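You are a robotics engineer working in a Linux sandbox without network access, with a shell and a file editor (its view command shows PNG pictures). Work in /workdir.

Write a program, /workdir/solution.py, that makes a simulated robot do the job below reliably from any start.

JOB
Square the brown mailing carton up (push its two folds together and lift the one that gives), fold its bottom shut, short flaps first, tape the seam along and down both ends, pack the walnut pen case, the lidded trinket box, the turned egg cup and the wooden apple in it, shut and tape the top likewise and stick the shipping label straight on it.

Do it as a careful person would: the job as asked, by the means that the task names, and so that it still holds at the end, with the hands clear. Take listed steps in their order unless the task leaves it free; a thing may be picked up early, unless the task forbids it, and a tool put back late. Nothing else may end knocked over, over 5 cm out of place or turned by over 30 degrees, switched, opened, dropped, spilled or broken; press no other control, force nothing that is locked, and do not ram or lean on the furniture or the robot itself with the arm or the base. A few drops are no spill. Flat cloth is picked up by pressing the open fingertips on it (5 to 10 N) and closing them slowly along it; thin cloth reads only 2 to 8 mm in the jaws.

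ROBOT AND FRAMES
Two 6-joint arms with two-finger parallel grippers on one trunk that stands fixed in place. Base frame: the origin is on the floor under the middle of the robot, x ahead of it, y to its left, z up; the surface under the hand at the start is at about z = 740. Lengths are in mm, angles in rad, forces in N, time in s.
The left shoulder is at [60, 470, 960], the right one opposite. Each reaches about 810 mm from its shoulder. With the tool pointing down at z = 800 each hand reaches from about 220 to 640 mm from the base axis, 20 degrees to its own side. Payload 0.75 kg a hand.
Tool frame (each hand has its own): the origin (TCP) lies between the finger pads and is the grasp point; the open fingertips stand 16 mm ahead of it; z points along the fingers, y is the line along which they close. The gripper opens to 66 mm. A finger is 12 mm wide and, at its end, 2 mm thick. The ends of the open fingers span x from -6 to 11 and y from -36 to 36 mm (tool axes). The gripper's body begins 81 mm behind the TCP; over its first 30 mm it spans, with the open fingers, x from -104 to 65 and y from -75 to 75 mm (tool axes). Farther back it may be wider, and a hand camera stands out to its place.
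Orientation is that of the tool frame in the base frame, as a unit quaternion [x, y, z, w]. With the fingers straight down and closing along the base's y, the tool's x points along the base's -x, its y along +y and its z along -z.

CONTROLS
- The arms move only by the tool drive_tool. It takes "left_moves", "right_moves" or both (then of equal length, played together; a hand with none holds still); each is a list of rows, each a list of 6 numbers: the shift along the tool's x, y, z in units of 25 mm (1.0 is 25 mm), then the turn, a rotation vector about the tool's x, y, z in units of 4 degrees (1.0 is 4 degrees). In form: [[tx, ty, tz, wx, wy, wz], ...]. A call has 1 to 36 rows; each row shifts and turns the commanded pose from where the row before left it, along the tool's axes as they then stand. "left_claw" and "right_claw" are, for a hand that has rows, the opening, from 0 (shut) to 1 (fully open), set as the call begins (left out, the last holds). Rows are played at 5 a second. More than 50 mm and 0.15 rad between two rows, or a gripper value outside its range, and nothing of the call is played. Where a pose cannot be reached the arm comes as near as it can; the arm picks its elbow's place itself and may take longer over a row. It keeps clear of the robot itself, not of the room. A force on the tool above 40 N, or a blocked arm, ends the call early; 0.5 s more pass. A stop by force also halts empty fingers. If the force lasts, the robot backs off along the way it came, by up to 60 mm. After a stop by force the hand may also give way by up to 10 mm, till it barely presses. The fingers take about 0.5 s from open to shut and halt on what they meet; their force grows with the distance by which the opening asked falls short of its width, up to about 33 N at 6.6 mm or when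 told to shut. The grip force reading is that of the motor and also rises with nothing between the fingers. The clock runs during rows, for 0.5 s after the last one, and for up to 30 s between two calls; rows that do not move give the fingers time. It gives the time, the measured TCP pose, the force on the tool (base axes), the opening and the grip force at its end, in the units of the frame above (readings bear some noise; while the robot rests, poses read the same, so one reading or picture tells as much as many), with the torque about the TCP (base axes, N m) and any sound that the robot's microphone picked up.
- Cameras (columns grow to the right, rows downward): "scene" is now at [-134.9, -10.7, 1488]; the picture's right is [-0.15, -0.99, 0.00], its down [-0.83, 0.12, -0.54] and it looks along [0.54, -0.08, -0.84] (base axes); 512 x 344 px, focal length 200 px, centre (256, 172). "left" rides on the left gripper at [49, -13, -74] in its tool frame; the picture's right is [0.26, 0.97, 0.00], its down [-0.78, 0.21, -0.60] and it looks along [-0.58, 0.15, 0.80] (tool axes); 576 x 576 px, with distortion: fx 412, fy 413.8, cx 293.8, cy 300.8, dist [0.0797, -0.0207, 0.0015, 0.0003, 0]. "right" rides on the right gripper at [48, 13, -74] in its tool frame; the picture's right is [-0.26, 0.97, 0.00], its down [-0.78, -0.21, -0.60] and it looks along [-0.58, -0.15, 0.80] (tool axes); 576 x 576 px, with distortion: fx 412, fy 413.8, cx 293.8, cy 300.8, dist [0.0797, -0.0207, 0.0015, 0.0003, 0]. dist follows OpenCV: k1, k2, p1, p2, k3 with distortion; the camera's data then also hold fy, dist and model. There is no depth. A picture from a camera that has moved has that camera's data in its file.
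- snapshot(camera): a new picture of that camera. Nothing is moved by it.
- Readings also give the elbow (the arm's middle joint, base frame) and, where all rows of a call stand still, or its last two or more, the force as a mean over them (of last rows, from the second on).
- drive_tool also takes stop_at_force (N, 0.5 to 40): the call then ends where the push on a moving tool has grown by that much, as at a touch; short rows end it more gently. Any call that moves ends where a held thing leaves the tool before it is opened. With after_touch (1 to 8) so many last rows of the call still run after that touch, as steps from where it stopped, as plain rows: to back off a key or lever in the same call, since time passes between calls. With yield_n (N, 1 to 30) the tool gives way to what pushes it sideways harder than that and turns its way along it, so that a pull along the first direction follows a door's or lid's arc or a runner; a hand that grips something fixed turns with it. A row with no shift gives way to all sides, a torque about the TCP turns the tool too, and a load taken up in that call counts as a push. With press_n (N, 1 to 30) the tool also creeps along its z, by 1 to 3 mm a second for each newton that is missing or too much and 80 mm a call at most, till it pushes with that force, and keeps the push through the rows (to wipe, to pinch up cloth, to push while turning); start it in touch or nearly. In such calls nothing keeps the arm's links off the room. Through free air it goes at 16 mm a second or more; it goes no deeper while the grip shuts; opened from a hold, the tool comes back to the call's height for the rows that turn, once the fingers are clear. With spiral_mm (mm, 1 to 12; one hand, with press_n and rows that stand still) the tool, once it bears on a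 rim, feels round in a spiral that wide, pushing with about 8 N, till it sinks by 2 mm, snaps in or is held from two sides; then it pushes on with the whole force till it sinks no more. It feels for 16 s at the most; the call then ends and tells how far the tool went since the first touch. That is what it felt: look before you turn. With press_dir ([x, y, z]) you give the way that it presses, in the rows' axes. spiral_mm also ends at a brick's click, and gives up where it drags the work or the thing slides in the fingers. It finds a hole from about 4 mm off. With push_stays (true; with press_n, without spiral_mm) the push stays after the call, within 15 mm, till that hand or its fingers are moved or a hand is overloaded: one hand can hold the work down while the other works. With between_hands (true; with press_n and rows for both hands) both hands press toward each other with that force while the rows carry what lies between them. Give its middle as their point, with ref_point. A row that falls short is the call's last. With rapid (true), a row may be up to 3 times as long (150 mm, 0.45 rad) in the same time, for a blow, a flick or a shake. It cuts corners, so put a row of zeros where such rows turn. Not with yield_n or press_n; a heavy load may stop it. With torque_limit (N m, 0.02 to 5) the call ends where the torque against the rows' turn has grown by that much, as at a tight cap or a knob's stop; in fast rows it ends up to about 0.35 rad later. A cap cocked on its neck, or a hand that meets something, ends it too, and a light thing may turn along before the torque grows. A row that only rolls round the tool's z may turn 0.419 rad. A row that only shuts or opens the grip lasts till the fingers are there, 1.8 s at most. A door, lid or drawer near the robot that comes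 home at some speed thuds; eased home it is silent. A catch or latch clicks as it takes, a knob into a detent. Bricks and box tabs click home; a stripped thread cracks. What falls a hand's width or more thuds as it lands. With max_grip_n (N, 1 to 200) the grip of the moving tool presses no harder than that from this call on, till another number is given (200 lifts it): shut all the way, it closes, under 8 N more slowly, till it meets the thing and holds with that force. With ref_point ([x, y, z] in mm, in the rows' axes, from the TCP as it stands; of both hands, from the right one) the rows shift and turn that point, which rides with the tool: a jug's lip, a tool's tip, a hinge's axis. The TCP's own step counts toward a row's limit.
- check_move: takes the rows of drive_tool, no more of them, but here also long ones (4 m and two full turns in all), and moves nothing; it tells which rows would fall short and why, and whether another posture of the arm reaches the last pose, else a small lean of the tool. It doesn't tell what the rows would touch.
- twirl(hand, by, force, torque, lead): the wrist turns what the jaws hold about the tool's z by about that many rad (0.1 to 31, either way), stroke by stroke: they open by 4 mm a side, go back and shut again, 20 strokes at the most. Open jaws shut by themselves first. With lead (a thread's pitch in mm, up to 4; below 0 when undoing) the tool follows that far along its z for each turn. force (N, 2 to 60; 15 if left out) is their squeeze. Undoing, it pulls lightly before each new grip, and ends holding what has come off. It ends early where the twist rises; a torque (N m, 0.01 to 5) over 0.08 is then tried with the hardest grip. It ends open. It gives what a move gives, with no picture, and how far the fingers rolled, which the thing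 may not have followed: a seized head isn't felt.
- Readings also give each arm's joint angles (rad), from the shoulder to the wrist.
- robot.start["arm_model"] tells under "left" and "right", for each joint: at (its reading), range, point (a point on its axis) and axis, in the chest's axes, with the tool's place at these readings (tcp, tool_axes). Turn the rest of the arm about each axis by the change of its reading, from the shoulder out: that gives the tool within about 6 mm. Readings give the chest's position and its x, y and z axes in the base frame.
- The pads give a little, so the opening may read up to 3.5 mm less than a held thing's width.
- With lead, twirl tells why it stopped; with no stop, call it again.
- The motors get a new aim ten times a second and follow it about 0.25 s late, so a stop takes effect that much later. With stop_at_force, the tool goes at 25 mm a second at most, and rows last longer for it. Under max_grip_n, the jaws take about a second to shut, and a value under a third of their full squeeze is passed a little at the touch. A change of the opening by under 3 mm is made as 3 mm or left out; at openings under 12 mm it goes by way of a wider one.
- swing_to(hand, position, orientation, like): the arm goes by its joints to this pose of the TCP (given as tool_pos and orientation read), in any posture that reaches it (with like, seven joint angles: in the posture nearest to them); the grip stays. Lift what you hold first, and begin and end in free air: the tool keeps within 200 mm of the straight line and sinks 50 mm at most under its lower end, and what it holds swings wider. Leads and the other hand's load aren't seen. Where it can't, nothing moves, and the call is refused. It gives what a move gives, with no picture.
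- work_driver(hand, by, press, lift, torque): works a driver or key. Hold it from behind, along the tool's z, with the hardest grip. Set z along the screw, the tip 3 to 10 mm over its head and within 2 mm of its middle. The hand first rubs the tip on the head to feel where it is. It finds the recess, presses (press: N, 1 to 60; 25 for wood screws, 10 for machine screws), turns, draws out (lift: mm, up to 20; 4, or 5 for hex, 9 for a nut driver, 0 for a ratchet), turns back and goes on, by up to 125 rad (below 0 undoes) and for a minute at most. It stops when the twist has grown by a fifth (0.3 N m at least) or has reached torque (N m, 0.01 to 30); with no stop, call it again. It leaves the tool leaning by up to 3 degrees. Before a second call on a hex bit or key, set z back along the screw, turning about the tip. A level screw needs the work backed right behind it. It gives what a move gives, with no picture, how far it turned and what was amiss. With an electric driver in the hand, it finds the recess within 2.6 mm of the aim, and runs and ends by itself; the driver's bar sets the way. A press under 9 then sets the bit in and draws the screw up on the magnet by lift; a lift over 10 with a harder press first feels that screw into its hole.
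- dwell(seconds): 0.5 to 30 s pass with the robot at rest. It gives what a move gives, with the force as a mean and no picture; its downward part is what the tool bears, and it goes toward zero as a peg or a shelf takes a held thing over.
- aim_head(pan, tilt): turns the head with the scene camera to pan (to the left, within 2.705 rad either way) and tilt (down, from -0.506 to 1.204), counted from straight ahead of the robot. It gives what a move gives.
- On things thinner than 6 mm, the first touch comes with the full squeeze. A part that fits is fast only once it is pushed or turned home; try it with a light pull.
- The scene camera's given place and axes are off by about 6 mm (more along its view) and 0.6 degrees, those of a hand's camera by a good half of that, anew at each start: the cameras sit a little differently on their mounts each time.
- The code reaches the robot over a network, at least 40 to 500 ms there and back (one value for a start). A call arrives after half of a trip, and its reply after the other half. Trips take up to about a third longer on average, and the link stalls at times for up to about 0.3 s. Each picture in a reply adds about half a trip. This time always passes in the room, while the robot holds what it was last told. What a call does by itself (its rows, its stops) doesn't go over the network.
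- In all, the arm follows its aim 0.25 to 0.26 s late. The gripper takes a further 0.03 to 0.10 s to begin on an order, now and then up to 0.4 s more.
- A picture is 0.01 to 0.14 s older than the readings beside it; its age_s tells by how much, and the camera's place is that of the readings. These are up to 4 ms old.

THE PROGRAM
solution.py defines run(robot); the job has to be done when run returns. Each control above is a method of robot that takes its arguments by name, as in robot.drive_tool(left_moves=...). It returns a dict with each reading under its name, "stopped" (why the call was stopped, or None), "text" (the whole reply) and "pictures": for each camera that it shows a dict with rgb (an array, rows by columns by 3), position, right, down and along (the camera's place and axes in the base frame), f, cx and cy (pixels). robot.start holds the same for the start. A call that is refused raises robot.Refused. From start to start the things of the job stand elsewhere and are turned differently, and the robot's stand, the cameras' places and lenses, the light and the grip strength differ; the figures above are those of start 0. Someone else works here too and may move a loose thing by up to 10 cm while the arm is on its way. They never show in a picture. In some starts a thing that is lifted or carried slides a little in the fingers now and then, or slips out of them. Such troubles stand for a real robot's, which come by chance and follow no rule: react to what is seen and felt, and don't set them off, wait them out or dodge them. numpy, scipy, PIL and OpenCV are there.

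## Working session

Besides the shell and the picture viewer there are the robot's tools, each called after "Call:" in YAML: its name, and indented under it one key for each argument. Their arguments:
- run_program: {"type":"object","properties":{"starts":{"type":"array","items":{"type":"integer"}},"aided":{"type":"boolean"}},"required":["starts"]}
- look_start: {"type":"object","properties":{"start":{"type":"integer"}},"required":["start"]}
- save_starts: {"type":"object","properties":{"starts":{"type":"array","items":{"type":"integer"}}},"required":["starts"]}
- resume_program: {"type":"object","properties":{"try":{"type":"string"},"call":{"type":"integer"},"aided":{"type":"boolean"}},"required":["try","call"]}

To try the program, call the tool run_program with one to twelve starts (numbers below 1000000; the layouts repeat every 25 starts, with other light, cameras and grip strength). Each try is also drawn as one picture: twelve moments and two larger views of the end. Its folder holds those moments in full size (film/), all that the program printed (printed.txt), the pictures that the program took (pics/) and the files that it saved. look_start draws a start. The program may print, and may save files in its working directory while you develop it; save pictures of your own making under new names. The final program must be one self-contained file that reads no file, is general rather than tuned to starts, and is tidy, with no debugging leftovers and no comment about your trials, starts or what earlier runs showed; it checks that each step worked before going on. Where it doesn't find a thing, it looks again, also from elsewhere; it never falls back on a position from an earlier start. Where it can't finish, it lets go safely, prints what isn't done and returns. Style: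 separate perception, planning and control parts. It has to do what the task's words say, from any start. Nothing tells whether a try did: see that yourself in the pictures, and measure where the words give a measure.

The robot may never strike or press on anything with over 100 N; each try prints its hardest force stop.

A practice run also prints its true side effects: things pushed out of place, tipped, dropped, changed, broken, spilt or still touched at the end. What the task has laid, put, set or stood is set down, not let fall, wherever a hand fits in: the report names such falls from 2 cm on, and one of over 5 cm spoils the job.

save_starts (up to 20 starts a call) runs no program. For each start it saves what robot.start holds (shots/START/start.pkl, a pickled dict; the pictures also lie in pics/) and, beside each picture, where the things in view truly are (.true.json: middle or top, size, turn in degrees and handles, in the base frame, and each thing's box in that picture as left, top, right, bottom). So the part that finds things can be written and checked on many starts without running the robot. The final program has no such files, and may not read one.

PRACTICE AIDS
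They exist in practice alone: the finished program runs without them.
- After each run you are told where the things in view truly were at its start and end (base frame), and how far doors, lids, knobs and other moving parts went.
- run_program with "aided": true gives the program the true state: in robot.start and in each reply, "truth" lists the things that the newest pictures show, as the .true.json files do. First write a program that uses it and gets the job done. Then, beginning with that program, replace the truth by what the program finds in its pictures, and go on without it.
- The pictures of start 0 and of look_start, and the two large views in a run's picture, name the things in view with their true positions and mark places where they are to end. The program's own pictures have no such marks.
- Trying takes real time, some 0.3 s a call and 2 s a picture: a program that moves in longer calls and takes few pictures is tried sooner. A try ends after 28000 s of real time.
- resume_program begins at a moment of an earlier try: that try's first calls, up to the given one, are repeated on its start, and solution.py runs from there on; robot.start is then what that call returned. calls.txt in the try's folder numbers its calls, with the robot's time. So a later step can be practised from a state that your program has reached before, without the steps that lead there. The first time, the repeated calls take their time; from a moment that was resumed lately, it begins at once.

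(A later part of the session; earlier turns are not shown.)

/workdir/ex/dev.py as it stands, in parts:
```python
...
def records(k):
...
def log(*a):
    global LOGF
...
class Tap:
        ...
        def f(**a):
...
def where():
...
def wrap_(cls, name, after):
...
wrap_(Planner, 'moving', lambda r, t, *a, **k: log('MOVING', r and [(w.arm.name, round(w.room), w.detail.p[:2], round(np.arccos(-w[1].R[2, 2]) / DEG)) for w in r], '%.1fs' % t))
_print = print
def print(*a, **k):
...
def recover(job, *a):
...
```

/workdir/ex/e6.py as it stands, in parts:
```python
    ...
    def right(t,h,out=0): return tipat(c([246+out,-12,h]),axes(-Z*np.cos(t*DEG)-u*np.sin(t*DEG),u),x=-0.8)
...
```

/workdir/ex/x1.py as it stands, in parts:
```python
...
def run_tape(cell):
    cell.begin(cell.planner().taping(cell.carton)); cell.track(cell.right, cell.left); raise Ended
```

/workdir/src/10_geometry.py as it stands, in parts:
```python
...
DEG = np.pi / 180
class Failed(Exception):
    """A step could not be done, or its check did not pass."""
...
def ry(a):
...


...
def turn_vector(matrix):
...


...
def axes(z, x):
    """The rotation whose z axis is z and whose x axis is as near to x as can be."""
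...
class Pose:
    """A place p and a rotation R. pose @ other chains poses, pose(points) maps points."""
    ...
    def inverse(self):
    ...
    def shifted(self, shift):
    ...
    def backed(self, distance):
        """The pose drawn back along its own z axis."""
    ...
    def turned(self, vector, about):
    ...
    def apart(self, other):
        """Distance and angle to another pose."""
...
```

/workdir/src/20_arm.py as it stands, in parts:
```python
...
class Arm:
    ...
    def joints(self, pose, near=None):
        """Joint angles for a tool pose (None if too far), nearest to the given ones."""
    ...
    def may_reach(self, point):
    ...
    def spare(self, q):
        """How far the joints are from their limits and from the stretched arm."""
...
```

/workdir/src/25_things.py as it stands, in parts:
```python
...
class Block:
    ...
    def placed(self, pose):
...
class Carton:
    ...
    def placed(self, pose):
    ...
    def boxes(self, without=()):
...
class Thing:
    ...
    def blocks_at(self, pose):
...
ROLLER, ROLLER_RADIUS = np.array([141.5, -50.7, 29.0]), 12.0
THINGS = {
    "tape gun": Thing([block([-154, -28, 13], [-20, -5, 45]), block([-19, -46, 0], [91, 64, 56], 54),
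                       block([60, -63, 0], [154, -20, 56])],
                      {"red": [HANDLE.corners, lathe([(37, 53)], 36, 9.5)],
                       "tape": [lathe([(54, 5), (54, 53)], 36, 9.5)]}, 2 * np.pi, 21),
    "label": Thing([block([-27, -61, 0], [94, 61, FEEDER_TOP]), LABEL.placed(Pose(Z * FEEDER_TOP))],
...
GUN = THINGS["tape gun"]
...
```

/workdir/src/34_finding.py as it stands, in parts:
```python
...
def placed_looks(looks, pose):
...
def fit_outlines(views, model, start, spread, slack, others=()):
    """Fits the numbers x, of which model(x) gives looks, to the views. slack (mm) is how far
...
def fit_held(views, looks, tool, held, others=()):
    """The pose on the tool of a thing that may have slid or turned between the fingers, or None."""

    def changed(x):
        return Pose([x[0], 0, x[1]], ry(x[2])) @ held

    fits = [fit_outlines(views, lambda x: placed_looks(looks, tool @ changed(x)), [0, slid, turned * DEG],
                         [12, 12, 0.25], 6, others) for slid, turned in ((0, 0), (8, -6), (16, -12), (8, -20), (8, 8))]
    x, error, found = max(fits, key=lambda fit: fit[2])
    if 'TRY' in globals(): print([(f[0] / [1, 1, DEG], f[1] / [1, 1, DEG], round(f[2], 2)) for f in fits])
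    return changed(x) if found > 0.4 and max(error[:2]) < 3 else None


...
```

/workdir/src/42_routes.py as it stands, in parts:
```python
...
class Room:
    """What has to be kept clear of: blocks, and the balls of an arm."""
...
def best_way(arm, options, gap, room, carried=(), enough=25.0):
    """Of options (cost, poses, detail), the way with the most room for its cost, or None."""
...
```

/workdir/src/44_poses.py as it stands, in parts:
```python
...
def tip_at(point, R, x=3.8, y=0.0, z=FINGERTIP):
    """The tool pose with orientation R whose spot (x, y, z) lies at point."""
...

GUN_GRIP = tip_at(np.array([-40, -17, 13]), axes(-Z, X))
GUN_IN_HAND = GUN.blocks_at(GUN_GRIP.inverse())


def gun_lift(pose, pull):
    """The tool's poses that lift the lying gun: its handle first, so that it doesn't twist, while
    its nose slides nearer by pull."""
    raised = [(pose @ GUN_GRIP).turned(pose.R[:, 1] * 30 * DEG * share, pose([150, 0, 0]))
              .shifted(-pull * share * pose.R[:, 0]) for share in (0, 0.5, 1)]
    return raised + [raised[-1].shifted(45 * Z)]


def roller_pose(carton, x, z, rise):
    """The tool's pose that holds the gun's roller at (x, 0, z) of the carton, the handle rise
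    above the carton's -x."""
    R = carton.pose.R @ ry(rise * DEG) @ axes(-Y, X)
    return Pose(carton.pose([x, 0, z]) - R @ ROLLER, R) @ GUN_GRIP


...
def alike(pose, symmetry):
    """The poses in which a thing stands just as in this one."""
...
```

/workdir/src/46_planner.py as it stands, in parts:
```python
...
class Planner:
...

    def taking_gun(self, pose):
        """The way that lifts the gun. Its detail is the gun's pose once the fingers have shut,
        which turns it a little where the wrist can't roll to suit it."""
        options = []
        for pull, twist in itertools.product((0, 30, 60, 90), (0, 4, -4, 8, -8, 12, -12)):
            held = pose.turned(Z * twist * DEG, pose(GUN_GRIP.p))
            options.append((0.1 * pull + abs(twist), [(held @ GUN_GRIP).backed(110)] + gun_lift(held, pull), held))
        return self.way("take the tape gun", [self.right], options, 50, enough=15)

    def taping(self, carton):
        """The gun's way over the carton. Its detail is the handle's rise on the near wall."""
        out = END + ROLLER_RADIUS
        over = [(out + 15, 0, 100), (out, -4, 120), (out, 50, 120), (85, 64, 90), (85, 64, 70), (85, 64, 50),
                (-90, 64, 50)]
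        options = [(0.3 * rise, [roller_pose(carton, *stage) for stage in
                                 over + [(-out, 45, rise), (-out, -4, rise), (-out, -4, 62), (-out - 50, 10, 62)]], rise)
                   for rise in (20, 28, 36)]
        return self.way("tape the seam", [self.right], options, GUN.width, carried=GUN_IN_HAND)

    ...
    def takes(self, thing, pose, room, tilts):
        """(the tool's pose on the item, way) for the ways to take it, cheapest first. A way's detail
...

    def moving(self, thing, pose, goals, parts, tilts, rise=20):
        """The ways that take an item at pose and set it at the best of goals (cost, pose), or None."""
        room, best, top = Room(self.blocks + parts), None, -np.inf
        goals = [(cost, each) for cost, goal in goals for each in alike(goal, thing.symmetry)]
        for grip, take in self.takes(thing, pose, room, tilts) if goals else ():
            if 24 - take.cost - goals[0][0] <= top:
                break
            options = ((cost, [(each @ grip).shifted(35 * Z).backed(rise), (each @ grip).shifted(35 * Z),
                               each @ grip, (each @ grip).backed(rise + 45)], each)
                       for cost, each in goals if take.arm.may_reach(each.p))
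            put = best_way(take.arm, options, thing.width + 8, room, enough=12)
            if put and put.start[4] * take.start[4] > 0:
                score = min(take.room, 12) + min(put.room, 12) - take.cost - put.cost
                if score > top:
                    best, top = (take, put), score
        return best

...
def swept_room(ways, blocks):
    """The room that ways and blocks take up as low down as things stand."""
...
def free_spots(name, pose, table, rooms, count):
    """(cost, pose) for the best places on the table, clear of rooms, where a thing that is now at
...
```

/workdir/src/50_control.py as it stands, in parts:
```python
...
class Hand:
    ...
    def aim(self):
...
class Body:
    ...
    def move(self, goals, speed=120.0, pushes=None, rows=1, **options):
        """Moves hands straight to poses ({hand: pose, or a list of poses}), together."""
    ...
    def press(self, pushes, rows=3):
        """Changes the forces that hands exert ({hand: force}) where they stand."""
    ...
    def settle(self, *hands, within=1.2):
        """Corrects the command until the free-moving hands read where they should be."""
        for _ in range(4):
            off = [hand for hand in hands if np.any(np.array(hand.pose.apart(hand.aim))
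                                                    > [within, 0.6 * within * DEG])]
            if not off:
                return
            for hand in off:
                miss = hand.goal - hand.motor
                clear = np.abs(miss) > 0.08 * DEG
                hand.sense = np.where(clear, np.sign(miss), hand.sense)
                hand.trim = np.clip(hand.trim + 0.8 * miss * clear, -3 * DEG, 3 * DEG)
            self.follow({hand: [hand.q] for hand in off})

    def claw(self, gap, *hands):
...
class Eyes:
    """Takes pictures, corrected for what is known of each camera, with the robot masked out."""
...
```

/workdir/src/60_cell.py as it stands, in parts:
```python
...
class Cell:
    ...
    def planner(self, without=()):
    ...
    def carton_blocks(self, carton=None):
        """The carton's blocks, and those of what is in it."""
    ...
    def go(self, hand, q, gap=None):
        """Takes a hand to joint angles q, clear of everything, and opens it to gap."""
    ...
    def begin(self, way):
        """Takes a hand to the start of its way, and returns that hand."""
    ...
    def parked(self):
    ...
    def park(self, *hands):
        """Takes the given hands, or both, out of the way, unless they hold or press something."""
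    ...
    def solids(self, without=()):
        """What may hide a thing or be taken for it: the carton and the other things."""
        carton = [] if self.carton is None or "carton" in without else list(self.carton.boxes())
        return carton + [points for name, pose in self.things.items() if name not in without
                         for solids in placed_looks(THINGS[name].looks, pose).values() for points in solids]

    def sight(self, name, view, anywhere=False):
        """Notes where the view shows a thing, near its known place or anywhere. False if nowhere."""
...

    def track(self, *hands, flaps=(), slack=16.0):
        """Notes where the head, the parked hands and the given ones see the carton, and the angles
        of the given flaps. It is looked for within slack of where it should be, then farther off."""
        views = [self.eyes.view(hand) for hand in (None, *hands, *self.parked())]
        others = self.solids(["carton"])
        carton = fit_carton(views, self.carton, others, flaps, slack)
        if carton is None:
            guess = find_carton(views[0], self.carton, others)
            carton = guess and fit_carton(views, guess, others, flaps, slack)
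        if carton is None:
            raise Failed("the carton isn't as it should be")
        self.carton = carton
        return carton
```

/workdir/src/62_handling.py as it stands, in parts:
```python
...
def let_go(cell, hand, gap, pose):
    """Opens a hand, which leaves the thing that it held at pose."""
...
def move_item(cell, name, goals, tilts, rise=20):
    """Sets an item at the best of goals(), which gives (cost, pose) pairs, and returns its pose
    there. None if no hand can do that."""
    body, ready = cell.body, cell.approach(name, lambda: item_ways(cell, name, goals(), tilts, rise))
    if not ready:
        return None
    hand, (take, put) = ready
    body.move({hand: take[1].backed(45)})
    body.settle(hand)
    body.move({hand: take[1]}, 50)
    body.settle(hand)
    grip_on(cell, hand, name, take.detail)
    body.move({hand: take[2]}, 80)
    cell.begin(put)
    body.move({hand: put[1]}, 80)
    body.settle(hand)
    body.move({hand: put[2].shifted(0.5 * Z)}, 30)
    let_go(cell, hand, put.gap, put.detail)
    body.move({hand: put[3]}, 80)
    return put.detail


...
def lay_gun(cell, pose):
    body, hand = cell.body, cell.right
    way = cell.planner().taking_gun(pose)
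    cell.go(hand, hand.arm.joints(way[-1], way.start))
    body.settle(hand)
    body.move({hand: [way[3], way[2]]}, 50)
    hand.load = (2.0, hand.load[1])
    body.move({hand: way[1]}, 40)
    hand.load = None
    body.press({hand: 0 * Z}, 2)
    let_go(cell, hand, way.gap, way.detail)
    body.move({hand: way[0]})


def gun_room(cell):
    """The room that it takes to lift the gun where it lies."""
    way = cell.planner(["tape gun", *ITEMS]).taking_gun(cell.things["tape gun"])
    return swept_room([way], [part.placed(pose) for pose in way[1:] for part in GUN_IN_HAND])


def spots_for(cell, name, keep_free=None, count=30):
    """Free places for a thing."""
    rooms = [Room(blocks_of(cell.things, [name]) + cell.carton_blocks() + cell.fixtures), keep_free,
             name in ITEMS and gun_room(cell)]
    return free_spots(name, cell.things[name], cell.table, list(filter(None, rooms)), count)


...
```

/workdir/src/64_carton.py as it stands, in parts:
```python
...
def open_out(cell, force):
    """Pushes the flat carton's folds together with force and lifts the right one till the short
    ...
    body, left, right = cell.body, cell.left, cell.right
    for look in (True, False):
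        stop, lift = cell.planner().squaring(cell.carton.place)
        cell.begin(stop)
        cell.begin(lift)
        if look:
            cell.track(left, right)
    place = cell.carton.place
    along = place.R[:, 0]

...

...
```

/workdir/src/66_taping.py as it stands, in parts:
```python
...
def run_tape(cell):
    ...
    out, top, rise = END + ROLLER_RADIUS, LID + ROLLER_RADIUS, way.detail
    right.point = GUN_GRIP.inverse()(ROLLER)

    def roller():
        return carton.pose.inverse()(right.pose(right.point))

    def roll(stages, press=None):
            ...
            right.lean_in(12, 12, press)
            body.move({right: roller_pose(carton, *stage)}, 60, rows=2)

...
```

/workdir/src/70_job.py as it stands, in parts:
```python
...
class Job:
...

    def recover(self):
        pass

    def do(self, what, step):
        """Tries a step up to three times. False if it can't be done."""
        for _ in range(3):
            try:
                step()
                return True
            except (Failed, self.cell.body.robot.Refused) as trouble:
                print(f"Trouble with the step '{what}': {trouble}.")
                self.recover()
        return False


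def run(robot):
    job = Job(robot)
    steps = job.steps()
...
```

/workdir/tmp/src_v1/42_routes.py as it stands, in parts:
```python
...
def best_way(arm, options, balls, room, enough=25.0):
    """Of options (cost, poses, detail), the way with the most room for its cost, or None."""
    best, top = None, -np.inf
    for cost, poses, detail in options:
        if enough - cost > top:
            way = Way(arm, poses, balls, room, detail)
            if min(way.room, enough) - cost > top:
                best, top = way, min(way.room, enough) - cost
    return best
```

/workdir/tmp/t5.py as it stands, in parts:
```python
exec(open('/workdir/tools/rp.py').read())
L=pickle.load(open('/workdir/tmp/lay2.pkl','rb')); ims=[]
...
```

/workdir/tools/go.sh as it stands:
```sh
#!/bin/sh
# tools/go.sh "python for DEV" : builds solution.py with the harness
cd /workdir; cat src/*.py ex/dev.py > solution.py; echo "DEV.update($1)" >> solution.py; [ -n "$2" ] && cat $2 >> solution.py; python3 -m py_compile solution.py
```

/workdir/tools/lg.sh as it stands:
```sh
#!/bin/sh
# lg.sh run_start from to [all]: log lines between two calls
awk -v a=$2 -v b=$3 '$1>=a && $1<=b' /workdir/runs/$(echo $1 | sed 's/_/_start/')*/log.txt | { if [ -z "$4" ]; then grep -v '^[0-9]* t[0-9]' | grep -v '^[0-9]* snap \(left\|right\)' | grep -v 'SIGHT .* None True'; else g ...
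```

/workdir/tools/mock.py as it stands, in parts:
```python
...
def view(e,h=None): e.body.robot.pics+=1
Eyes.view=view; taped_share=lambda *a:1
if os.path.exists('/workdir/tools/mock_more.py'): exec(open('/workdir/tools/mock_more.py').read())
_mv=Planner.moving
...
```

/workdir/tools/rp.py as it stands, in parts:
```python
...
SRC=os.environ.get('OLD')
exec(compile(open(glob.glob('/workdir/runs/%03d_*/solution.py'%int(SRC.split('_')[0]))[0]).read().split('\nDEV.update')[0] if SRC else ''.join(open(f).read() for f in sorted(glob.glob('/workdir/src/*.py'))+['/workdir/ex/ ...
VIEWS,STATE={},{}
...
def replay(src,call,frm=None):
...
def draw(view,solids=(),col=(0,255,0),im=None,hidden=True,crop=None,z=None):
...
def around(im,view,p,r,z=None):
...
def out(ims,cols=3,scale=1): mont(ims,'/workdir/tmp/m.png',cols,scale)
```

```bash
cd /workdir; cat > tmp/e1.py <<'EOF'
import sys; sys.path.append('/workdir/tools'); from ed import sub
sub('34',"""    if 'TRY' in globals(): print([(f[0] / [1, 1, DEG], f[1] / [1, 1, DEG], round(f[2], 2)) for f in fits])
""","")
sub('44','''GUN_GRIP = tip_at(np.array([-40, -17, 13]), axes(-Z, X))
GUN_IN_HAND = GUN.blocks_at(GUN_GRIP.inverse())


def gun_lift(pose, pull):
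    """The tool's poses that lift the lying gun: its handle first, so that it doesn't twist, while
    its nose slides nearer by pull."""
    raised = [(pose @ GUN_GRIP).turned(pose.R[:, 1] * 30 * DEG * share, pose([150, 0, 0]))
              .shifted(-pull * share * pose.R[:, 0]) for share in (0, 0.5, 1)]
    return raised + [raised[-1].shifted(45 * Z)]


def roller_pose(carton, x, z, rise):
    """The tool's pose that holds the gun's roller at (x, 0, z) of the carton, the handle rise
    above the carton's -x."""
    R = carton.pose.R @ ry(rise * DEG) @ axes(-Y, X)
    return Pose(carton.pose([x, 0, z]) - R @ ROLLER, R) @ GUN_GRIP
''','''GUN_GRIP = tip_at(np.array([-40, -17, 13]), axes(-Z, X))     # the tool in the gun's frame


def gun_lift(pose, pull):
    """The lying gun's poses as it is lifted: its handle first, so that it doesn't twist in the
    fingers, while its nose slides nearer by pull."""
    raised = [pose.turned(pose.R[:, 1] * 30 * DEG * share, pose([150, 0, 0]))
              .shifted(-pull * share * pose.R[:, 0]) for share in (0, 0.5, 1)]
    return raised + [raised[-1].shifted(45 * Z)]


def roller_pose(carton, x, z, rise):
    """The gun's pose with its roller at (x, 0, z) of the carton, its handle rise above the carton's -x."""
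    R = carton.pose.R @ ry(rise * DEG) @ axes(-Y, X)
    return Pose(carton.pose([x, 0, z]) - R @ ROLLER, R)
''')
sub('46','''    def taking_gun(self, pose):''','''    def taking_gun(self, pose, grip=GUN_GRIP):''')
sub('46','''            held = pose.turned(Z * twist * DEG, pose(GUN_GRIP.p))
            options.append((0.1 * pull + abs(twist), [(held @ GUN_GRIP).backed(110)] + gun_lift(held, pull), held))
''','''            held = pose.turned(Z * twist * DEG, pose(grip.p))
            poses = [(held @ grip).backed(110)] + [each @ grip for each in gun_lift(held, pull)]
            options.append((0.1 * pull + abs(twist), poses, held))
''')
sub('46','''    def taping(self, carton):''','''    def taping(self, carton, grip=GUN_GRIP):''')
sub('46','''[roller_pose(carton, *stage) for stage in''','''[roller_pose(carton, *stage) @ grip for stage in''')
sub('46','''carried=GUN_IN_HAND)''','''carried=GUN.blocks_at(grip.inverse()))''')
sub('62','''    way = cell.planner().taking_gun(pose)
    cell.go(hand, hand.arm.joints(way[-1], way.start))
    body.settle(hand)
    body.move({hand: [way[3], way[2]]}, 50)
''','''    for look in (True, False):
        way = cell.planner().taking_gun(pose, hand.held[1].inverse())
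        cell.go(hand, hand.arm.joints(way[-1], way.start))
        body.settle(hand)
        if not (look and cell.has_slid(hand, 8)):
            break
    body.move({hand: [way[3], way[2]]}, 50)
''')
sub('62','''    return swept_room([way], [part.placed(pose) for pose in way[1:] for part in GUN_IN_HAND])''',
'''    return swept_room([way], [part for pose in way[1:] for part in GUN.blocks_at(pose @ GUN_GRIP.inverse())])''')
sub('60','''        carton = [] if self.carton is None or "carton" in without else list(self.carton.boxes())
        return carton + [points for name, pose in self.things.items() if name not in without
                         for solids in placed_looks(THINGS[name].looks, pose).values() for points in solids]
''','''        carton = [] if self.carton is None or "carton" in without else list(self.carton.boxes())
        held = {hand.held[0]: hand.pose @ hand.held[1] for hand in (self.left, self.right) if hand.held}
        return carton + [points for name, pose in {**self.things, **held}.items() if name not in without
                         for solids in placed_looks(THINGS[name].looks, pose).values() for points in solids]
''')
sub('60','''    def track(self, *hands''','''    def has_slid(self, hand, by):
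        """Whether what a hand holds is seen to have shifted by that much anywhere; that is noted."""
        name, before = hand.held
        views = [self.eyes.view(each) for each in (None, self.left, self.right)]
        now = fit_held(views, THINGS[name].looks, hand.pose, before, self.solids([name])) or before
        slid = np.abs(now(THINGS[name].skin) - before(THINGS[name].skin)).max() > by
        if slid:
            hand.held = name, now
        return slid

    def track(self, *hands''')
sub('66','''    cell.begin(cell.planner().taping(cell.carton))
    carton = cell.track()
    way = cell.planner().taping(carton)
''','''    cell.begin(cell.planner().taping(cell.carton))
    body.settle(right, within=2.5)
    carton = cell.track()
    cell.has_slid(right, 3)
    grip = right.held[1].inverse()
    if np.any(np.array(grip.apart(GUN_GRIP)) > [9, 7 * DEG]):
        raise Failed("the tape gun has slid in the fingers")
    way = cell.planner().taping(carton, grip)
''')
sub('66','''    right.point = GUN_GRIP.inverse()(ROLLER)

    def roller():
        return carton.pose.inverse()(right.pose(right.point))
''','''    right.point = right.held[1](ROLLER)

    def roller():
        return carton.pose.inverse()(right.pose(right.point))

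    def tool(*stage):
        return roller_pose(carton, *stage) @ grip
''')
sub('66','right: roller_pose(carton, ','right: tool(',3)
sub('50','''                hand.sense = np.where(clear, np.sign(miss), hand.sense)
                hand.trim = np.clip(hand.trim + 0.8 * miss * clear, -3 * DEG, 3 * DEG)
''','''                gain = np.where(miss * hand.sense < 0, 0.4, 0.8) * clear    # less where a joint turns back
                hand.sense = np.where(clear, np.sign(miss), hand.sense)
                hand.trim = np.clip(hand.trim + gain * miss, -3 * DEG, 3 * DEG)
''')
sub('62','''def gun_room(cell):''','''def release(cell, hand):
    """Frees a hand from whatever it was doing: it sets down what it holds, opens and draws back."""
    body = cell.body
    hand.point = np.zeros(3)
    if hand.held and hand.gap < THINGS[hand.held[0]].width - 12:
        hand.held = hand.load = None
    if hand in cell.parked():
        return
    body.press({hand: 0 * Z}, 2)
    if not hand.held:
        body.claw(max(hand.gap, 24) if hand.gap > 0.5 else 0, hand)
        away = (hand.aim.backed(back).shifted(up * Z) for back, up in ((60, 25), (60, 0), (0, 60), (25, 10)))
        pose = next((pose for pose in away if hand.arm.spare(hand.arm.joints(pose, hand.q)) > 0), hand.aim)
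        body.move({hand: pose}, 60)
    elif hand.held[0] == "tape gun":
        lay_gun(cell, cell.gun_home)
    else:
        set_down(cell, hand)


def gun_room(cell):''')
sub('62','''    cell.begin(put)
    body.move({hand: put[1]}, 80)
    body.settle(hand)
    body.move({hand: put[2].shifted(0.5 * Z)}, 30)
    let_go(cell, hand, put.gap, put.detail)
    body.move({hand: put[3]}, 80)
    return put.detail
''','''    put_down(cell, put)
    return put.detail


def put_down(cell, way):
    body, hand = cell.body, cell.begin(way)
    body.move({hand: way[1]}, 80)
    body.settle(hand)
    body.move({hand: way[2].shifted(0.5 * Z)}, 30)
    let_go(cell, hand, way.gap, way.detail)
    body.move({hand: way[3]}, 80)
''')
sub('62','''        set_down(cell, hand)
''','''        name, held = hand.held
        spots = spots_for(cell, name, now=hand.aim @ held)
        way = cell.planner().putting(hand.arm, THINGS[name], held.inverse(), spots, cell.carton_blocks())
        if not way:
            raise Failed(f"there is no place to set the {name} down")
        put_down(cell, way)
''')
sub('62','''def spots_for(cell, name, keep_free=None, count=30):
    """Free places for a thing."""''','''def spots_for(cell, name, keep_free=None, count=30, now=None):
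    """Free places for a thing that stands on the table, or else is at the pose now."""''')
sub('62','free_spots(name, cell.things[name], cell.table','free_spots(name, now or cell.things[name], cell.table')
sub('46','''        room, best, top = Room(self.blocks + parts), None, -np.inf
        goals = [(cost, each) for cost, goal in goals for each in alike(goal, thing.symmetry)]
        for grip, take in self.takes(thing, pose, room, tilts) if goals else ():
            if 24 - take.cost - goals[0][0] <= top:
                break
            options = ((cost, [(each @ grip).shifted(35 * Z).backed(rise), (each @ grip).shifted(35 * Z),
                               each @ grip, (each @ grip).backed(rise + 45)], each)
                       for cost, each in goals if take.arm.may_reach(each.p))
            put = best_way(take.arm, options, thing.width + 8, room, enough=12)
''','''        best, top = None, -np.inf
        for grip, take in self.takes(thing, pose, Room(self.blocks + parts), tilts) if goals else ():
            if 24 - take.cost - goals[0][0] <= top:
                break
            put = self.putting(take.arm, thing, grip, goals, parts, rise)
''')
sub('46','''    def moving(self,''','''    def putting(self, arm, thing, grip, goals, parts, rise=20):
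        """The way that sets an item, held by grip, at the best of goals (cost, pose), or None."""
        options = ((cost, [(each @ grip).shifted(35 * Z).backed(rise), (each @ grip).shifted(35 * Z),
                           each @ grip, (each @ grip).backed(rise + 45)], each)
                   for cost, goal in goals if arm.may_reach(goal.p) for each in alike(goal, thing.symmetry))
        return best_way(arm, options, thing.width + 8, Room(self.blocks + parts), enough=12)

    def moving(self,''')
sub('70','''    def recover(self):
        pass
''','''    def recover(self):
        """Lets go of everything and takes the hands out of the way, as far as that can be done."""
        cell = self.cell
        for hand in (cell.right, cell.left):
            for act in (lambda: release(cell, hand), lambda: cell.park(hand)):
                for _ in range(2):
                    if self.attempt("let go", act):
                        break

    def attempt(self, what, act):
        try:
            act()
            return True
        except (Failed, self.cell.body.robot.Refused) as trouble:
            print(f"Trouble with the step '{what}': {trouble}.")
            return False
''')
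sub('70','''        """Tries a step up to three times. False if it can't be done."""
        for _ in range(3):
            try:
                step()
                return True
            except (Failed, self.cell.body.robot.Refused) as trouble:
                print(f"Trouble with the step '{what}': {trouble}.")
                self.recover()
        return False
''','''        """Tries a step up to four times. False if it can't be done."""
        for _ in range(4):
            if self.attempt(what, step):
                return True
            self.recover()
        return False
''')
sub('/workdir/ex/dev.py','''_print = print''','''wrap_(None, 'fit_held', lambda r, t, v, l, tool, held, *a: log('HELD', r and (r.p - held.p, turn_vector(r.R @ held.R.T) / DEG), '%.1fs' % t))
_print = print''')
sub('/workdir/tools/mock.py','''Eyes.view=view;''','''Cell.has_slid=lambda *a:False; Eyes.view=view;''')
EOF
python3 tmp/e1.py && python3 tools/mock.py 4
```

```text
LAYOUT 4
   workplace [ 405. -150.] as is 0 ['trinket box', 'apple', 'egg cup'] 2s
   workplace [ 405. -150.] as is 0 [] 0s
   HIT right pen case 0 rake:2065<pack:2203
  OK calls 567 pics 121 t 1066 cpu 11
```

```bash
cd /workdir; tools/go.sh "once=True,src='53_4',call=262"
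```

```text
(no output)
```

Call:
resume_program:
  try: "053_start4"
  call: 262
  aided: true

```text
start 4: the program ran to its end; ended at 646 s after 98 calls; force stops 0; side effects: none; picture: runs/056_start4/film.png
truly, at the start (base frame, mm): brown mailing carton middle [405.0, -150.0, 742.0], turned -90.0 degrees; walnut pen case middle [667.0, -227.0, 753.0], turned -71.0 degrees; brown mailing carton inside top [360.0, -150.0, 813.0], turned -90.0 degrees; lidded trinket box middle [514.0, 12.0, 761.0], turned -66.0 degrees; turned egg cup middle [420.0, 12.0, 761.0], turned 89.0 degrees; wooden apple middle [360.0, 170.0, 760.0], turned -154.0 degrees; shipping label middle [598.0, 80.0, 815.0], turned -90.0 degrees; brown mailing carton front bottom flap middle [319.0, -150.0, 742.0], turned to 0.0 degrees (shut 90.0, open 0.0); brown mailing carton back bottom flap middle [319.0, -290.0, 751.0], turned to 0.0 degrees (shut 90.0, open 0.0); brown mailing carton back wall middle [405.0, -290.0, 751.0], turned to 178.0 degrees (shut 90.0, open 0.0); brown mailing carton left bottom flap middle [323.0, -115.0, 748.0], turned to 0.0 degrees (shut 90.0, open 0.0); brown mailing carton left wall middle [405.0, -115.0, 748.0], turned to 2.0 degrees (shut 90.0, open 0.0); brown mailing carton front top flap middle [491.0, -150.0, 742.0], turned to 0.0 degrees (shut 90.0, open 0.0); brown mailing carton back top flap middle [491.0, -290.0, 751.0], turned to 0.0 degrees (shut 90.0, open 0.0); brown mailing carton left top flap middle [487.0, -115.0, 748.0], turned to 0.0 degrees (shut 90.0, open 0.0); red tape gun middle [434.0, -526.0, 769.0], turned 10.0 degrees
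truly, at the end (base frame, mm): brown mailing carton middle [276.0, -145.0, 861.0], turned -60.0 degrees; walnut pen case middle [667.0, -227.0, 753.0], turned -71.0 degrees; brown mailing carton inside top [338.0, -110.0, 906.0], turned -60.0 degrees; lidded trinket box middle [566.0, -443.0, 761.0], turned 174.0 degrees; turned egg cup middle [466.0, -625.0, 761.0], turned -46.0 degrees; wooden apple middle [292.0, -483.0, 760.0], turned -110.0 degrees; shipping label middle [598.0, 80.0, 815.0], turned -90.0 degrees; brown mailing carton right bottom flap middle [371.0, -170.0, 909.0], turned to 88.5 degrees (shut 90.0, open 0.0); brown mailing carton front bottom flap middle [301.0, -131.0, 934.0], turned to 52.6 degrees (shut 90.0, open 0.0); brown mailing carton right wall middle [390.0, -200.0, 861.0], turned to 92.1 degrees (shut 90.0, open 0.0); red tape gun middle [436.0, -524.0, 769.0], turned 10.0 degrees
truly, parts that move: brown mailing carton front bottom flap turns from 90 (shut) to 0 (open) degrees: 0 at the start, 0 to 90.3 on the way, 52.6 at the end; brown mailing carton back bottom flap turns from 90 (shut) to 0 (open) degrees: 0 at the start, 0 to 90.3 on the way, 52.8 at the end; brown mailing carton back wall turns from 90 (shut) to 0 (open) degrees: 178 at the start, 87.4 to 178 on the way, 87.9 at the end; brown mailing carton left bottom flap turns from 90 (shut) to 0 (open) degrees: 0 at the start, 0 to 90 on the way, 88.5 at the end; brown mailing carton left wall turns from 90 (shut) to 0 (open) degrees: 2 at the start, 2 to 92.6 on the way, 92.1 at the end; brown mailing carton front top flap turns from 90 (shut) to 0 (open) degrees: 0 at the start, 0 to 1.3 on the way, 0.3 at the end; brown mailing carton back top flap turns from 90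 (shut) to 0 (open) degrees: 0 at the start, 0 to 1.2 on the way, 1.2 at the end; brown mailing carton left top flap turns from 90 (shut) to 0 (open) degrees: 0 at the start, 0 to 0 on the way, 0 at the end
Trouble with the step 'tape the bottom': the tape isn't on all of the seam.
failed at call 360
ended at call 360
```

```bash
cd /workdir; W=210 tools/lg.sh 056_4 285 360 . | cut -c1-175
```

```text
285 t508 claw:1790<grip_on:2007 | r [ 405.1 -549. 768.2] lag [ 1. -0.1 0.8] F [-2 -1 3] push [0. 0. 0.] gap 21.7
286 t512 take_gun:2082<tape:2614 | r [ 447.1 -539.5 904.8] lag [-1.3 -1.8 2.2] F [ 1 0 -6] push [0. 0. 0.] gap 21.7
286 WAY tape the seam room 41 cost 6 right
287 t517 begin:1865<run_tape:2452 | r [ 584.4 -396.8 914. ] lag [ 1.4 -2.9 1.6] F [ 5 2 -6] push [0. 0. 0.] gap 21.7
289 t521 begin:1865<run_tape:2452 | r [ 491.3 -223.4 1029.6] lag [ 0.9 -0.7 8.8] F [ 2 2 -6] push [0. 0. 0.] gap 21.7
290 t522 settle:1787<run_tape:2453 | r [ 492.1 -224.1 1036.7] lag [0.1 0. 1.8] F [ 1 0 -5] push [0. 0. 0.] gap 21.7
291 snap scene bbf=90 bw=90 fbf=90 ftf=1 lbf=90 ltf=0 lw=90 rbf=90
291 TRACK run_tape:2454<tape:2615 [352.6 -81.4 861.8] yaw -44.8 lean 90.0 [90. 90. 90. 90.] err [ 1.8 -1. 0.8] spread 1.2 yaw 0.5 0.1s
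292 snap scene bbf=90 bw=90 fbf=90 ftf=1 lbf=90 ltf=0 lw=90 rbf=90
293 snap left bbf=90 bw=90 fbf=90 ftf=1 lbf=90 ltf=0 lw=90 rbf=90 rw=90
294 snap right bbf=90 bw=90 fbf=90 ftf=1 lbf=90 ltf=0 lw=90 rbf=90 rw=90
294 HELD None 0.3s
294 WAY tape the seam room 40 cost 6 right
295 t526 roll:2473<run_tape:2475 | r [ 442.3 -174.7 855.6] lag [2.9 1.5 2.2] F [-3 -1 -2] push [0.3 0. 0.7] gap 21.7
296 t527 roll:2473<run_tape:2475 | r [ 440.2 -172.2 858. ] lag [ 2.1 1.8 -0.2] F [-4 0 -3] push [1.6 0.9 1.4] gap 21.7
297 t528 roll:2473<run_tape:2475 | r [ 441.2 -168.6 859.1] lag [-0.3 -0.4 -1.3] F [ 3 0 -4] push [2.8 2.1 1. ] gap 21.7
298 t530 roll:2473<run_tape:2476 | r [ 433.8 -164. 857.9] lag [ 4.3 -2.2 -0.1] F [ 5 -1 -7] push [-0.2 4.8 0.6] gap 21.7
299 t531 roll:2473<run_tape:2476 | r [ 433.4 -164.1 857.9] lag [ 4.6 -2. -0.1] F [ 5 -2 -7] push [0.5 5.4 0.4] gap 21.7
300 t533 roll:2473<run_tape:2476 | r [ 436.3 -161.4 867.8] lag [ 1.8 -4.7 4. ] F [ 1 -1 -7] push [1.2 6.2 0.2] gap 21.7
301 t534 roll:2473<run_tape:2476 | r [ 435.2 -161.4 883.7] lag [ 2.9 -4.7 3.1] F [ 3 -1 -8] push [0.1 5. 1.9] gap 21.7
302 t535 roll:2473<run_tape:2476 | r [ 435.5 -160.2 898.7] lag [ 2.6 -5.9 1.1] F [ 3 -1 -7] push [-0.7 4.2 3.2] gap 21.7
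303 t537 roll:2473<run_tape:2476 | r [ 426.4 -150.4 920.1] lag [ 11.6 -15.7 -10.3] F [ 1 1 -6] push [-1.8 3.1 3.8] gap 21.7
304 t538 run_tape:2479<tape:2615 | r [ 417.8 -145.1 921.8] lag [ 15.7 -16.5 -4. ] F [ 4 1 -5] push [-1.8 3.1 2. ] gap 21.7
305 t540 run_tape:2485<tape:2615 | r [ 414.2 -146.1 920.8] lag [3.1 0.5 5.2] F [ 3 1 -2] push [ 0.7 0.7 -4. ] gap 21.7
306 t541 roll:2473<run_tape:2486 | r [ 412.9 -146.6 919.3] lag [-0. 5.4 6.7] F [3 2 0] push [ 2. 1.5 -8. ] gap 21.7
307 t543 roll:2473<run_tape:2486 | r [ 410.5 -144.2 919.7] lag [2.5 3. 6.3] F [2 0 0] push [ 3.2 3.5 -8. ] gap 21.7
308 t544 run_tape:2487<tape:2615 | r [ 410.1 -144.5 919.6] lag [2.9 3.3 6.4] F [3 2 1] push [ 0.7 0.7 -8. ] gap 21.7
309 t546 run_tape:2489<tape:2615 | l [300.3 -30. 962.8] lag [ 0.9 1.2 -2.4] F [ 1 -4 1] push [0. 0. 0.] gap 35.3
309 WAY hold the carton room 60 cost 0 left
310 t550 begin:1865<run_tape:2491 | l [358. 7.2 953.2] lag [-1.2 1. -0.6] F [-3 4 -1] push [0. 0. 0.] gap 40.3
311 t552 run_tape:2492<tape:2615 | l [355.5 5.6 934.8] lag [ 1.4 2.5 -7.2] F [-2 0 8] push [0. 0. 0.] gap 40.7
312 t554 run_tape:2493<tape:2615 | l [353.9 4.7 928.1] lag [ 3. 3.4 -0.5] F [-1 -2 19] push [ -0. -0. -18.] gap 40.3
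313 t556 roll:2473<run_tape:2495 | r [ 404.6 -143.1 912.8] lag [ 8.3 1.9 13.2] F [ 2 2 -5] push [ 4.6 4.9 -5. ] gap 21.7
314 t558 roll:2473<run_tape:2495 | r [ 407.6 -140.3 914.5] lag [ 5.3 -0.9 11.5] F [ 0 -3 -4] push [ 8.1 7.4 -5. ] gap 21.7
315 t559 roll:2473<run_tape:2495 | r [ 398.2 -128.9 917.6] lag [0.5 1.8 8.4] F [-2 -3 -3] push [ 9.3 7.6 -5. ] gap 21.7
316 t560 roll:2473<run_tape:2495 | r [ 382.9 -114.1 918.9] lag [-5.5 8.1 7.1] F [-1 -4 -4] push [ 9.2 7.8 -5. ] gap 21.7
317 t562 roll:2473<run_tape:2495 | r [ 379.5 -106.1 922. ] lag [-26.9 24.7 4. ] F [ 3 -10 -3] push [ 8.1 8.9 -5. ] gap 21.7
318 t564 roll:2473<run_tape:2495 | r [309.3 -41.8 920. ] lag [ 18.4 -14.9 6. ] F [ 0 -3 -1] push [ 3.4 11.5 -5. ] gap 22.8
319 t565 roll:2473<run_tape:2495 | r [309.4 -35.1 922.2] lag [-3. -0.4 3.8] F [ 0 -4 -1] push [ 6.3 9. -5. ] gap 22.4
320 t566 roll:2473<run_tape:2495 | r [292.8 -18.5 922.3] lag [-4.1 0.5 3.7] F [ 0 -3 0] push [ 5.3 8.1 -5. ] gap 22.4
321 t568 roll:2473<run_tape:2495 | r [282.8 -9.5 919.7] lag [-1.2 -1.4 6.3] F [ 1 -4 0] push [ 4.2 7.5 -5. ] gap 22.4
322 t570 roll:2473<run_tape:2497 | r [274.8 0.2 926.2] lag [-1.7 -2.7 -5.4] F [-1 -4 -1] push [2.8 6.5 2.4] gap 21.7
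323 t571 roll:2473<run_tape:2497 | r [266.6 5.2 921.3] lag [-0.2 -1. -6.5] F [ 0 -3 -1] push [2.3 4.9 0.9] gap 21.7
324 t572 roll:2473<run_tape:2501 | r [260.4 10.4 894. ] lag [ 6. -6.2 7.8] F [-1 -2 -3] push [ 2.6 4.4 -0.9] gap 21.7
325 TEXT heard: rip
325 t574 roll:2473<run_tape:2502 | r [267.3 6. 892.5] lag [-0.2 -2.6 1.3] F [-4 4 -2] push [5.5 0.6 1.2] gap 22.0
326 TEXT heard: rip
326 t575 roll:2473<run_tape:2502 | r [266.5 4.4 878.6] lag [ 0.6 -1. 3.2] F [-4 3 -1] push [ 4.6 -0.4 1.7] gap 22.0
327 t577 roll:2473<run_tape:2502 | r [266.4 4. 868.9] lag [ 0.7 -0.5 -1.1] F [-4 4 -2] push [ 4.3 -0.7 2.5] gap 22.0
328 t578 roll:2473<run_tape:2502 | r [266.9 4.4 860.9] lag [ 0.2 -0.9 -3.1] F [-3 3 -1] push [ 4.4 -0.6 2.2] gap 22.0
329 t580 roll:2473<run_tape:2503 | r [270.8 1.5 853.7] lag [-3.7 1.9 4.1] F [-3 8 -7] push [ 4.3 -0.6 1.4] gap 22.0
330 t581 roll:2473<run_tape:2503 | r [267.2 2.6 857.8] lag [-0.1 0.9 0. ] F [-4 10 -7] push [ 3.5 -1.4 3. ] gap 22.4
331 t583 roll:2473<run_tape:2503 | r [256.2 11.3 859.9] lag [10.9 -7.9 -2.1] F [-7 12 -5] push [ 3.8 -1.2 3. ] gap 22.4
332 t584 roll:2473<run_tape:2503 | r [253.1 15.8 861.5] lag [ 14. -12.4 -3.7] F [-6 12 -2] push [ 4.8 -0.2 1.8] gap 23.2
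333 t587 run_tape:2504<tape:2615 | r [229.7 34.7 863.9] lag [1.9 4. 7.9] F [ 1 -4 -4] push [0. 0. 0.] gap 23.2
334 t589 run_tape:2506<tape:2615 | r [ 189. 79.5 1100.6] lag [ 2. -0.6 10.6] F [ 0 2 -7] push [0. 0. 0.] gap 23.2
335 t590 run_tape:2507<tape:2615 | l [356.4 6. 929.6] lag [ 0.5 2.1 -2. ] F [0 1 8] push [0. 0. 0.] gap 39.9
336 t592 run_tape:2508<tape:2615 | l [394.9 45.6 999.9] lag [-1.7 -0.8 1.3] F [-6 4 -1] push [0. 0. 0.] gap 40.3
337 t598 park:1883<tape:2616 | l [ 330.3 327.6 1187.3] lag [ 1.9 -1.8 0.4] F [4 0 2] push [0. 0. 0.] gap 40.3
337 WAY take the tape gun room 30 cost 0 right
338 TEXT heard: snap
338 t601 lay_gun:2090<tape:2617 | r [ 313.6 101.2 1145.3] lag [ 1. -2.1 12.1] F [-2 -3 -4] push [0. 0. 0.] gap 21.7
340 t610 lay_gun:2090<tape:2617 | r [ 443.8 -541.1 901.5] lag [ 2. -0.2 5.6] F [ 0 1 -2] push [0. 0. 0.] gap 21.7
341 t611 settle:1787<lay_gun:2091 | r [ 445.6 -541.5 902.9] lag [0.1 0.3 4.1] F [ 1 0 -6] push [0. 0. 0.] gap 21.7
342 t612 settle:1787<lay_gun:2091 | r [ 443.6 -541.3 906.3] lag [ 2.2 -0. 0.8] F [ 5 -1 -5] push [0. 0. 0.] gap 21.7
343 t613 settle:1787<lay_gun:2091 | r [ 444.6 -542.1 907.3] lag [ 1.2 0.8 -0.3] F [-3 0 -3] push [0. 0. 0.] gap 21.7
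344 t614 settle:1787<lay_gun:2091 | r [ 446. -541.9 907.7] lag [-0.2 0.7 -0.7] F [-4 1 -4] push [0. 0. 0.] gap 21.7
345 snap scene fbf=53 ftf=0 rbf=88 rtf=-0 rw=92
346 snap left fbf=53 ftf=0 rbf=88
347 snap right fbf=53 ftf=0 rbf=88
347 HELD None 0.3s
348 t618 lay_gun:2094<tape:2617 | r [ 419.2 -545.8 817. ] lag [ 0.8 -0.6 1.1] F [ 5 -2 -3] push [0. 0. 0.] gap 21.7
349 t620 lay_gun:2096<tape:2617 | r [ 401.9 -548.5 767.6] lag [ 4.1 -0.7 1.4] F [1 0 2] push [0. 0. 0.] gap 21.7
350 t622 lay_gun:2098<tape:2617 | r [ 401.8 -548.5 767.5] lag [ 4.2 -0.7 1.5] F [2 0 3] push [0. 0. 0.] gap 21.7
351 t624 claw:1790<let_go:2019 | r [ 401.9 -548.6 767.7] lag [ 4.1 -0.6 1.3] F [ 0 0 -1] push [0. 0. 0.] gap 49.8
352 t625 lay_gun:2100<tape:2617 | r [ 404.7 -550.1 874.4] lag [1.4 1. 4.6] F [ 1 0 -2] push [0. 0. 0.] gap 49.8
354 t635 park:1883<check_tape:2513 | r [ 314. -470.9 1181.5] lag [-0.9 0.3 2.1] F [ 0 0 -2] push [0. 0. 0.] gap 49.8
355 snap scene fbf=53 rbf=88
356 snap left fbf=53 rbf=88
357 snap right fbf=53 rbf=88 rw=92
357 TRACK check_tape:2514<tape:2618 [ 345.1 -106.3 861.8] yaw -59.6 lean 90.0 [90. 90. 90. 90.] err [-0.8 1.5 0.8] spread 1.0 yaw -0.3 0.3s
358 t641 begin:1865<check_tape:2518 | l [ 202.8 87.1 1032.1] lag [ 1.3 -1. 0.1] F [0 0 1] push [0. 0. 0.] gap 66.1
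359 snap left bbf=53 btf=1 bw=88 fbf=53 ftf=0 lbf=88 ltf=0 lw=92 rbf=88
360 t646 park:1883<check_tape:2521 | l [ 330.1 328.9 1188.4] lag [ 2.1 -3.1 -0.7] F [ 0 -1 -2] push [0. 0. 0.] gap 66.1
360 PRINT Trouble with the step 'tape the bottom': the tape isn't on all of the seam.
360 at attempt:2631 > tape:2618 > check_tape:2525
360 PRINT failed at call 360
360 PRINT ended at call 360
```

View /workdir/runs/056_start4/film.png

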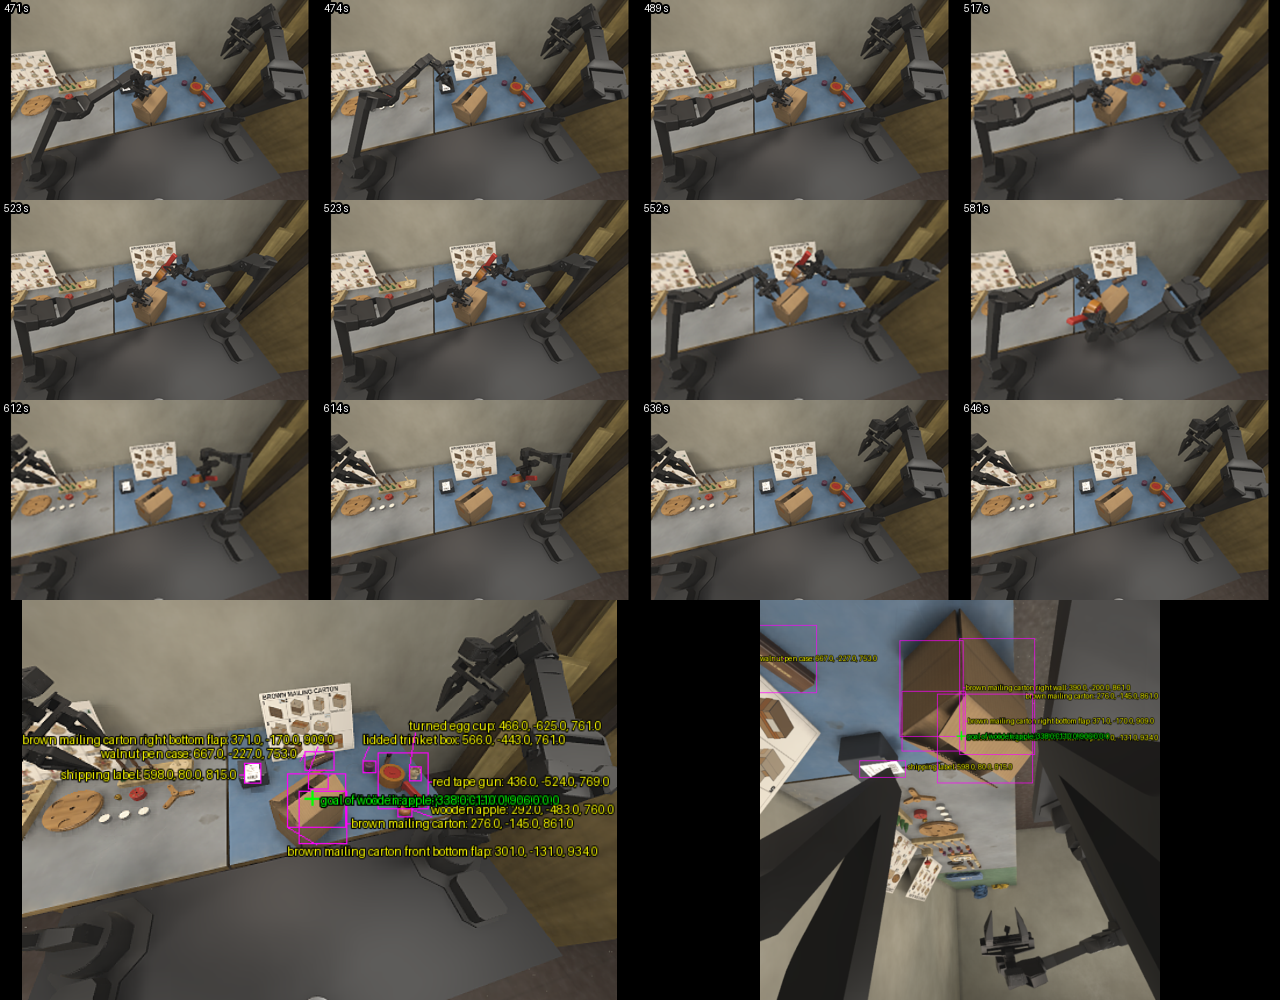

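```bash
cd /workdir; cat > tmp/t6.py <<'EOF'
exec(open('/workdir/tools/rp.py').read())
replay('56_4',296)
cell=JOB.cell; b=cell.body
V=[VIEWS[n] for n in (292,293,294)]
R=records('56_4'); b.take(R[290][2])
tool=b.right.pose; held=b.right.held[1]
print(held.p, GUN_GRIP.inverse().p)
def changed(x): return Pose([x[0], 0, x[1]], ry(x[2])) @ held
for slid, turned in ((0, 0), (8, -6), (16, -12), (8, -20), (8, 8)):
    f=fit_outlines(V, lambda x: placed_looks(GUN.looks, tool @ changed(x)), [0, slid, turned * DEG],[12, 12, 0.25], 6, cell.solids(['tape gun']))
    print(f[0]/[1,1,DEG],f[1]/[1,1,DEG],f[2])
S=sum(placed_looks(GUN.looks,tool@held).values(),[])
ims=[draw(v,S) for v in V]
ims[0]=around(ims[0],V[0],tool.p,288)
out(ims,3,.75)
print(STATE[294][2]['red tape gun'], (tool@held)([0,0,29]))
EOF
python3 tmp/t6.py
```

```text
ended at call 296
[ 43.8 -17.   29. ] [ 43.8 -17.   29. ]
[  1.9 -10.5   2.8] [0.5 0.8 0.8] 0.055900621118012424
[  2.3   3.1 -19. ] [0.5 0.7 0.9] 0.12315270935960591
[  6.2   3.1 -24.4] [0.2 0.6 0.4] 0.34759358288770054
[  5.3   2.3 -24.4] [0.3 0.7 0.5] 0.3010752688172043
[ 4.3  4.  12.6] [0.3 1.2 0.6] 0.10144927536231885
{'name': 'red tape gun', 'centre': [503.0, -221.0, 990.0], 'size': [307.0, 125.0, 58.0], 'yaw': 64.0, 'tilt': 116, 'foot_top_z': [831.0, 1149.0], 'handles': [[471.0, -248.0, 1076.0]], 'n': 294} [ 498.3 -230.7  990.5]
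```

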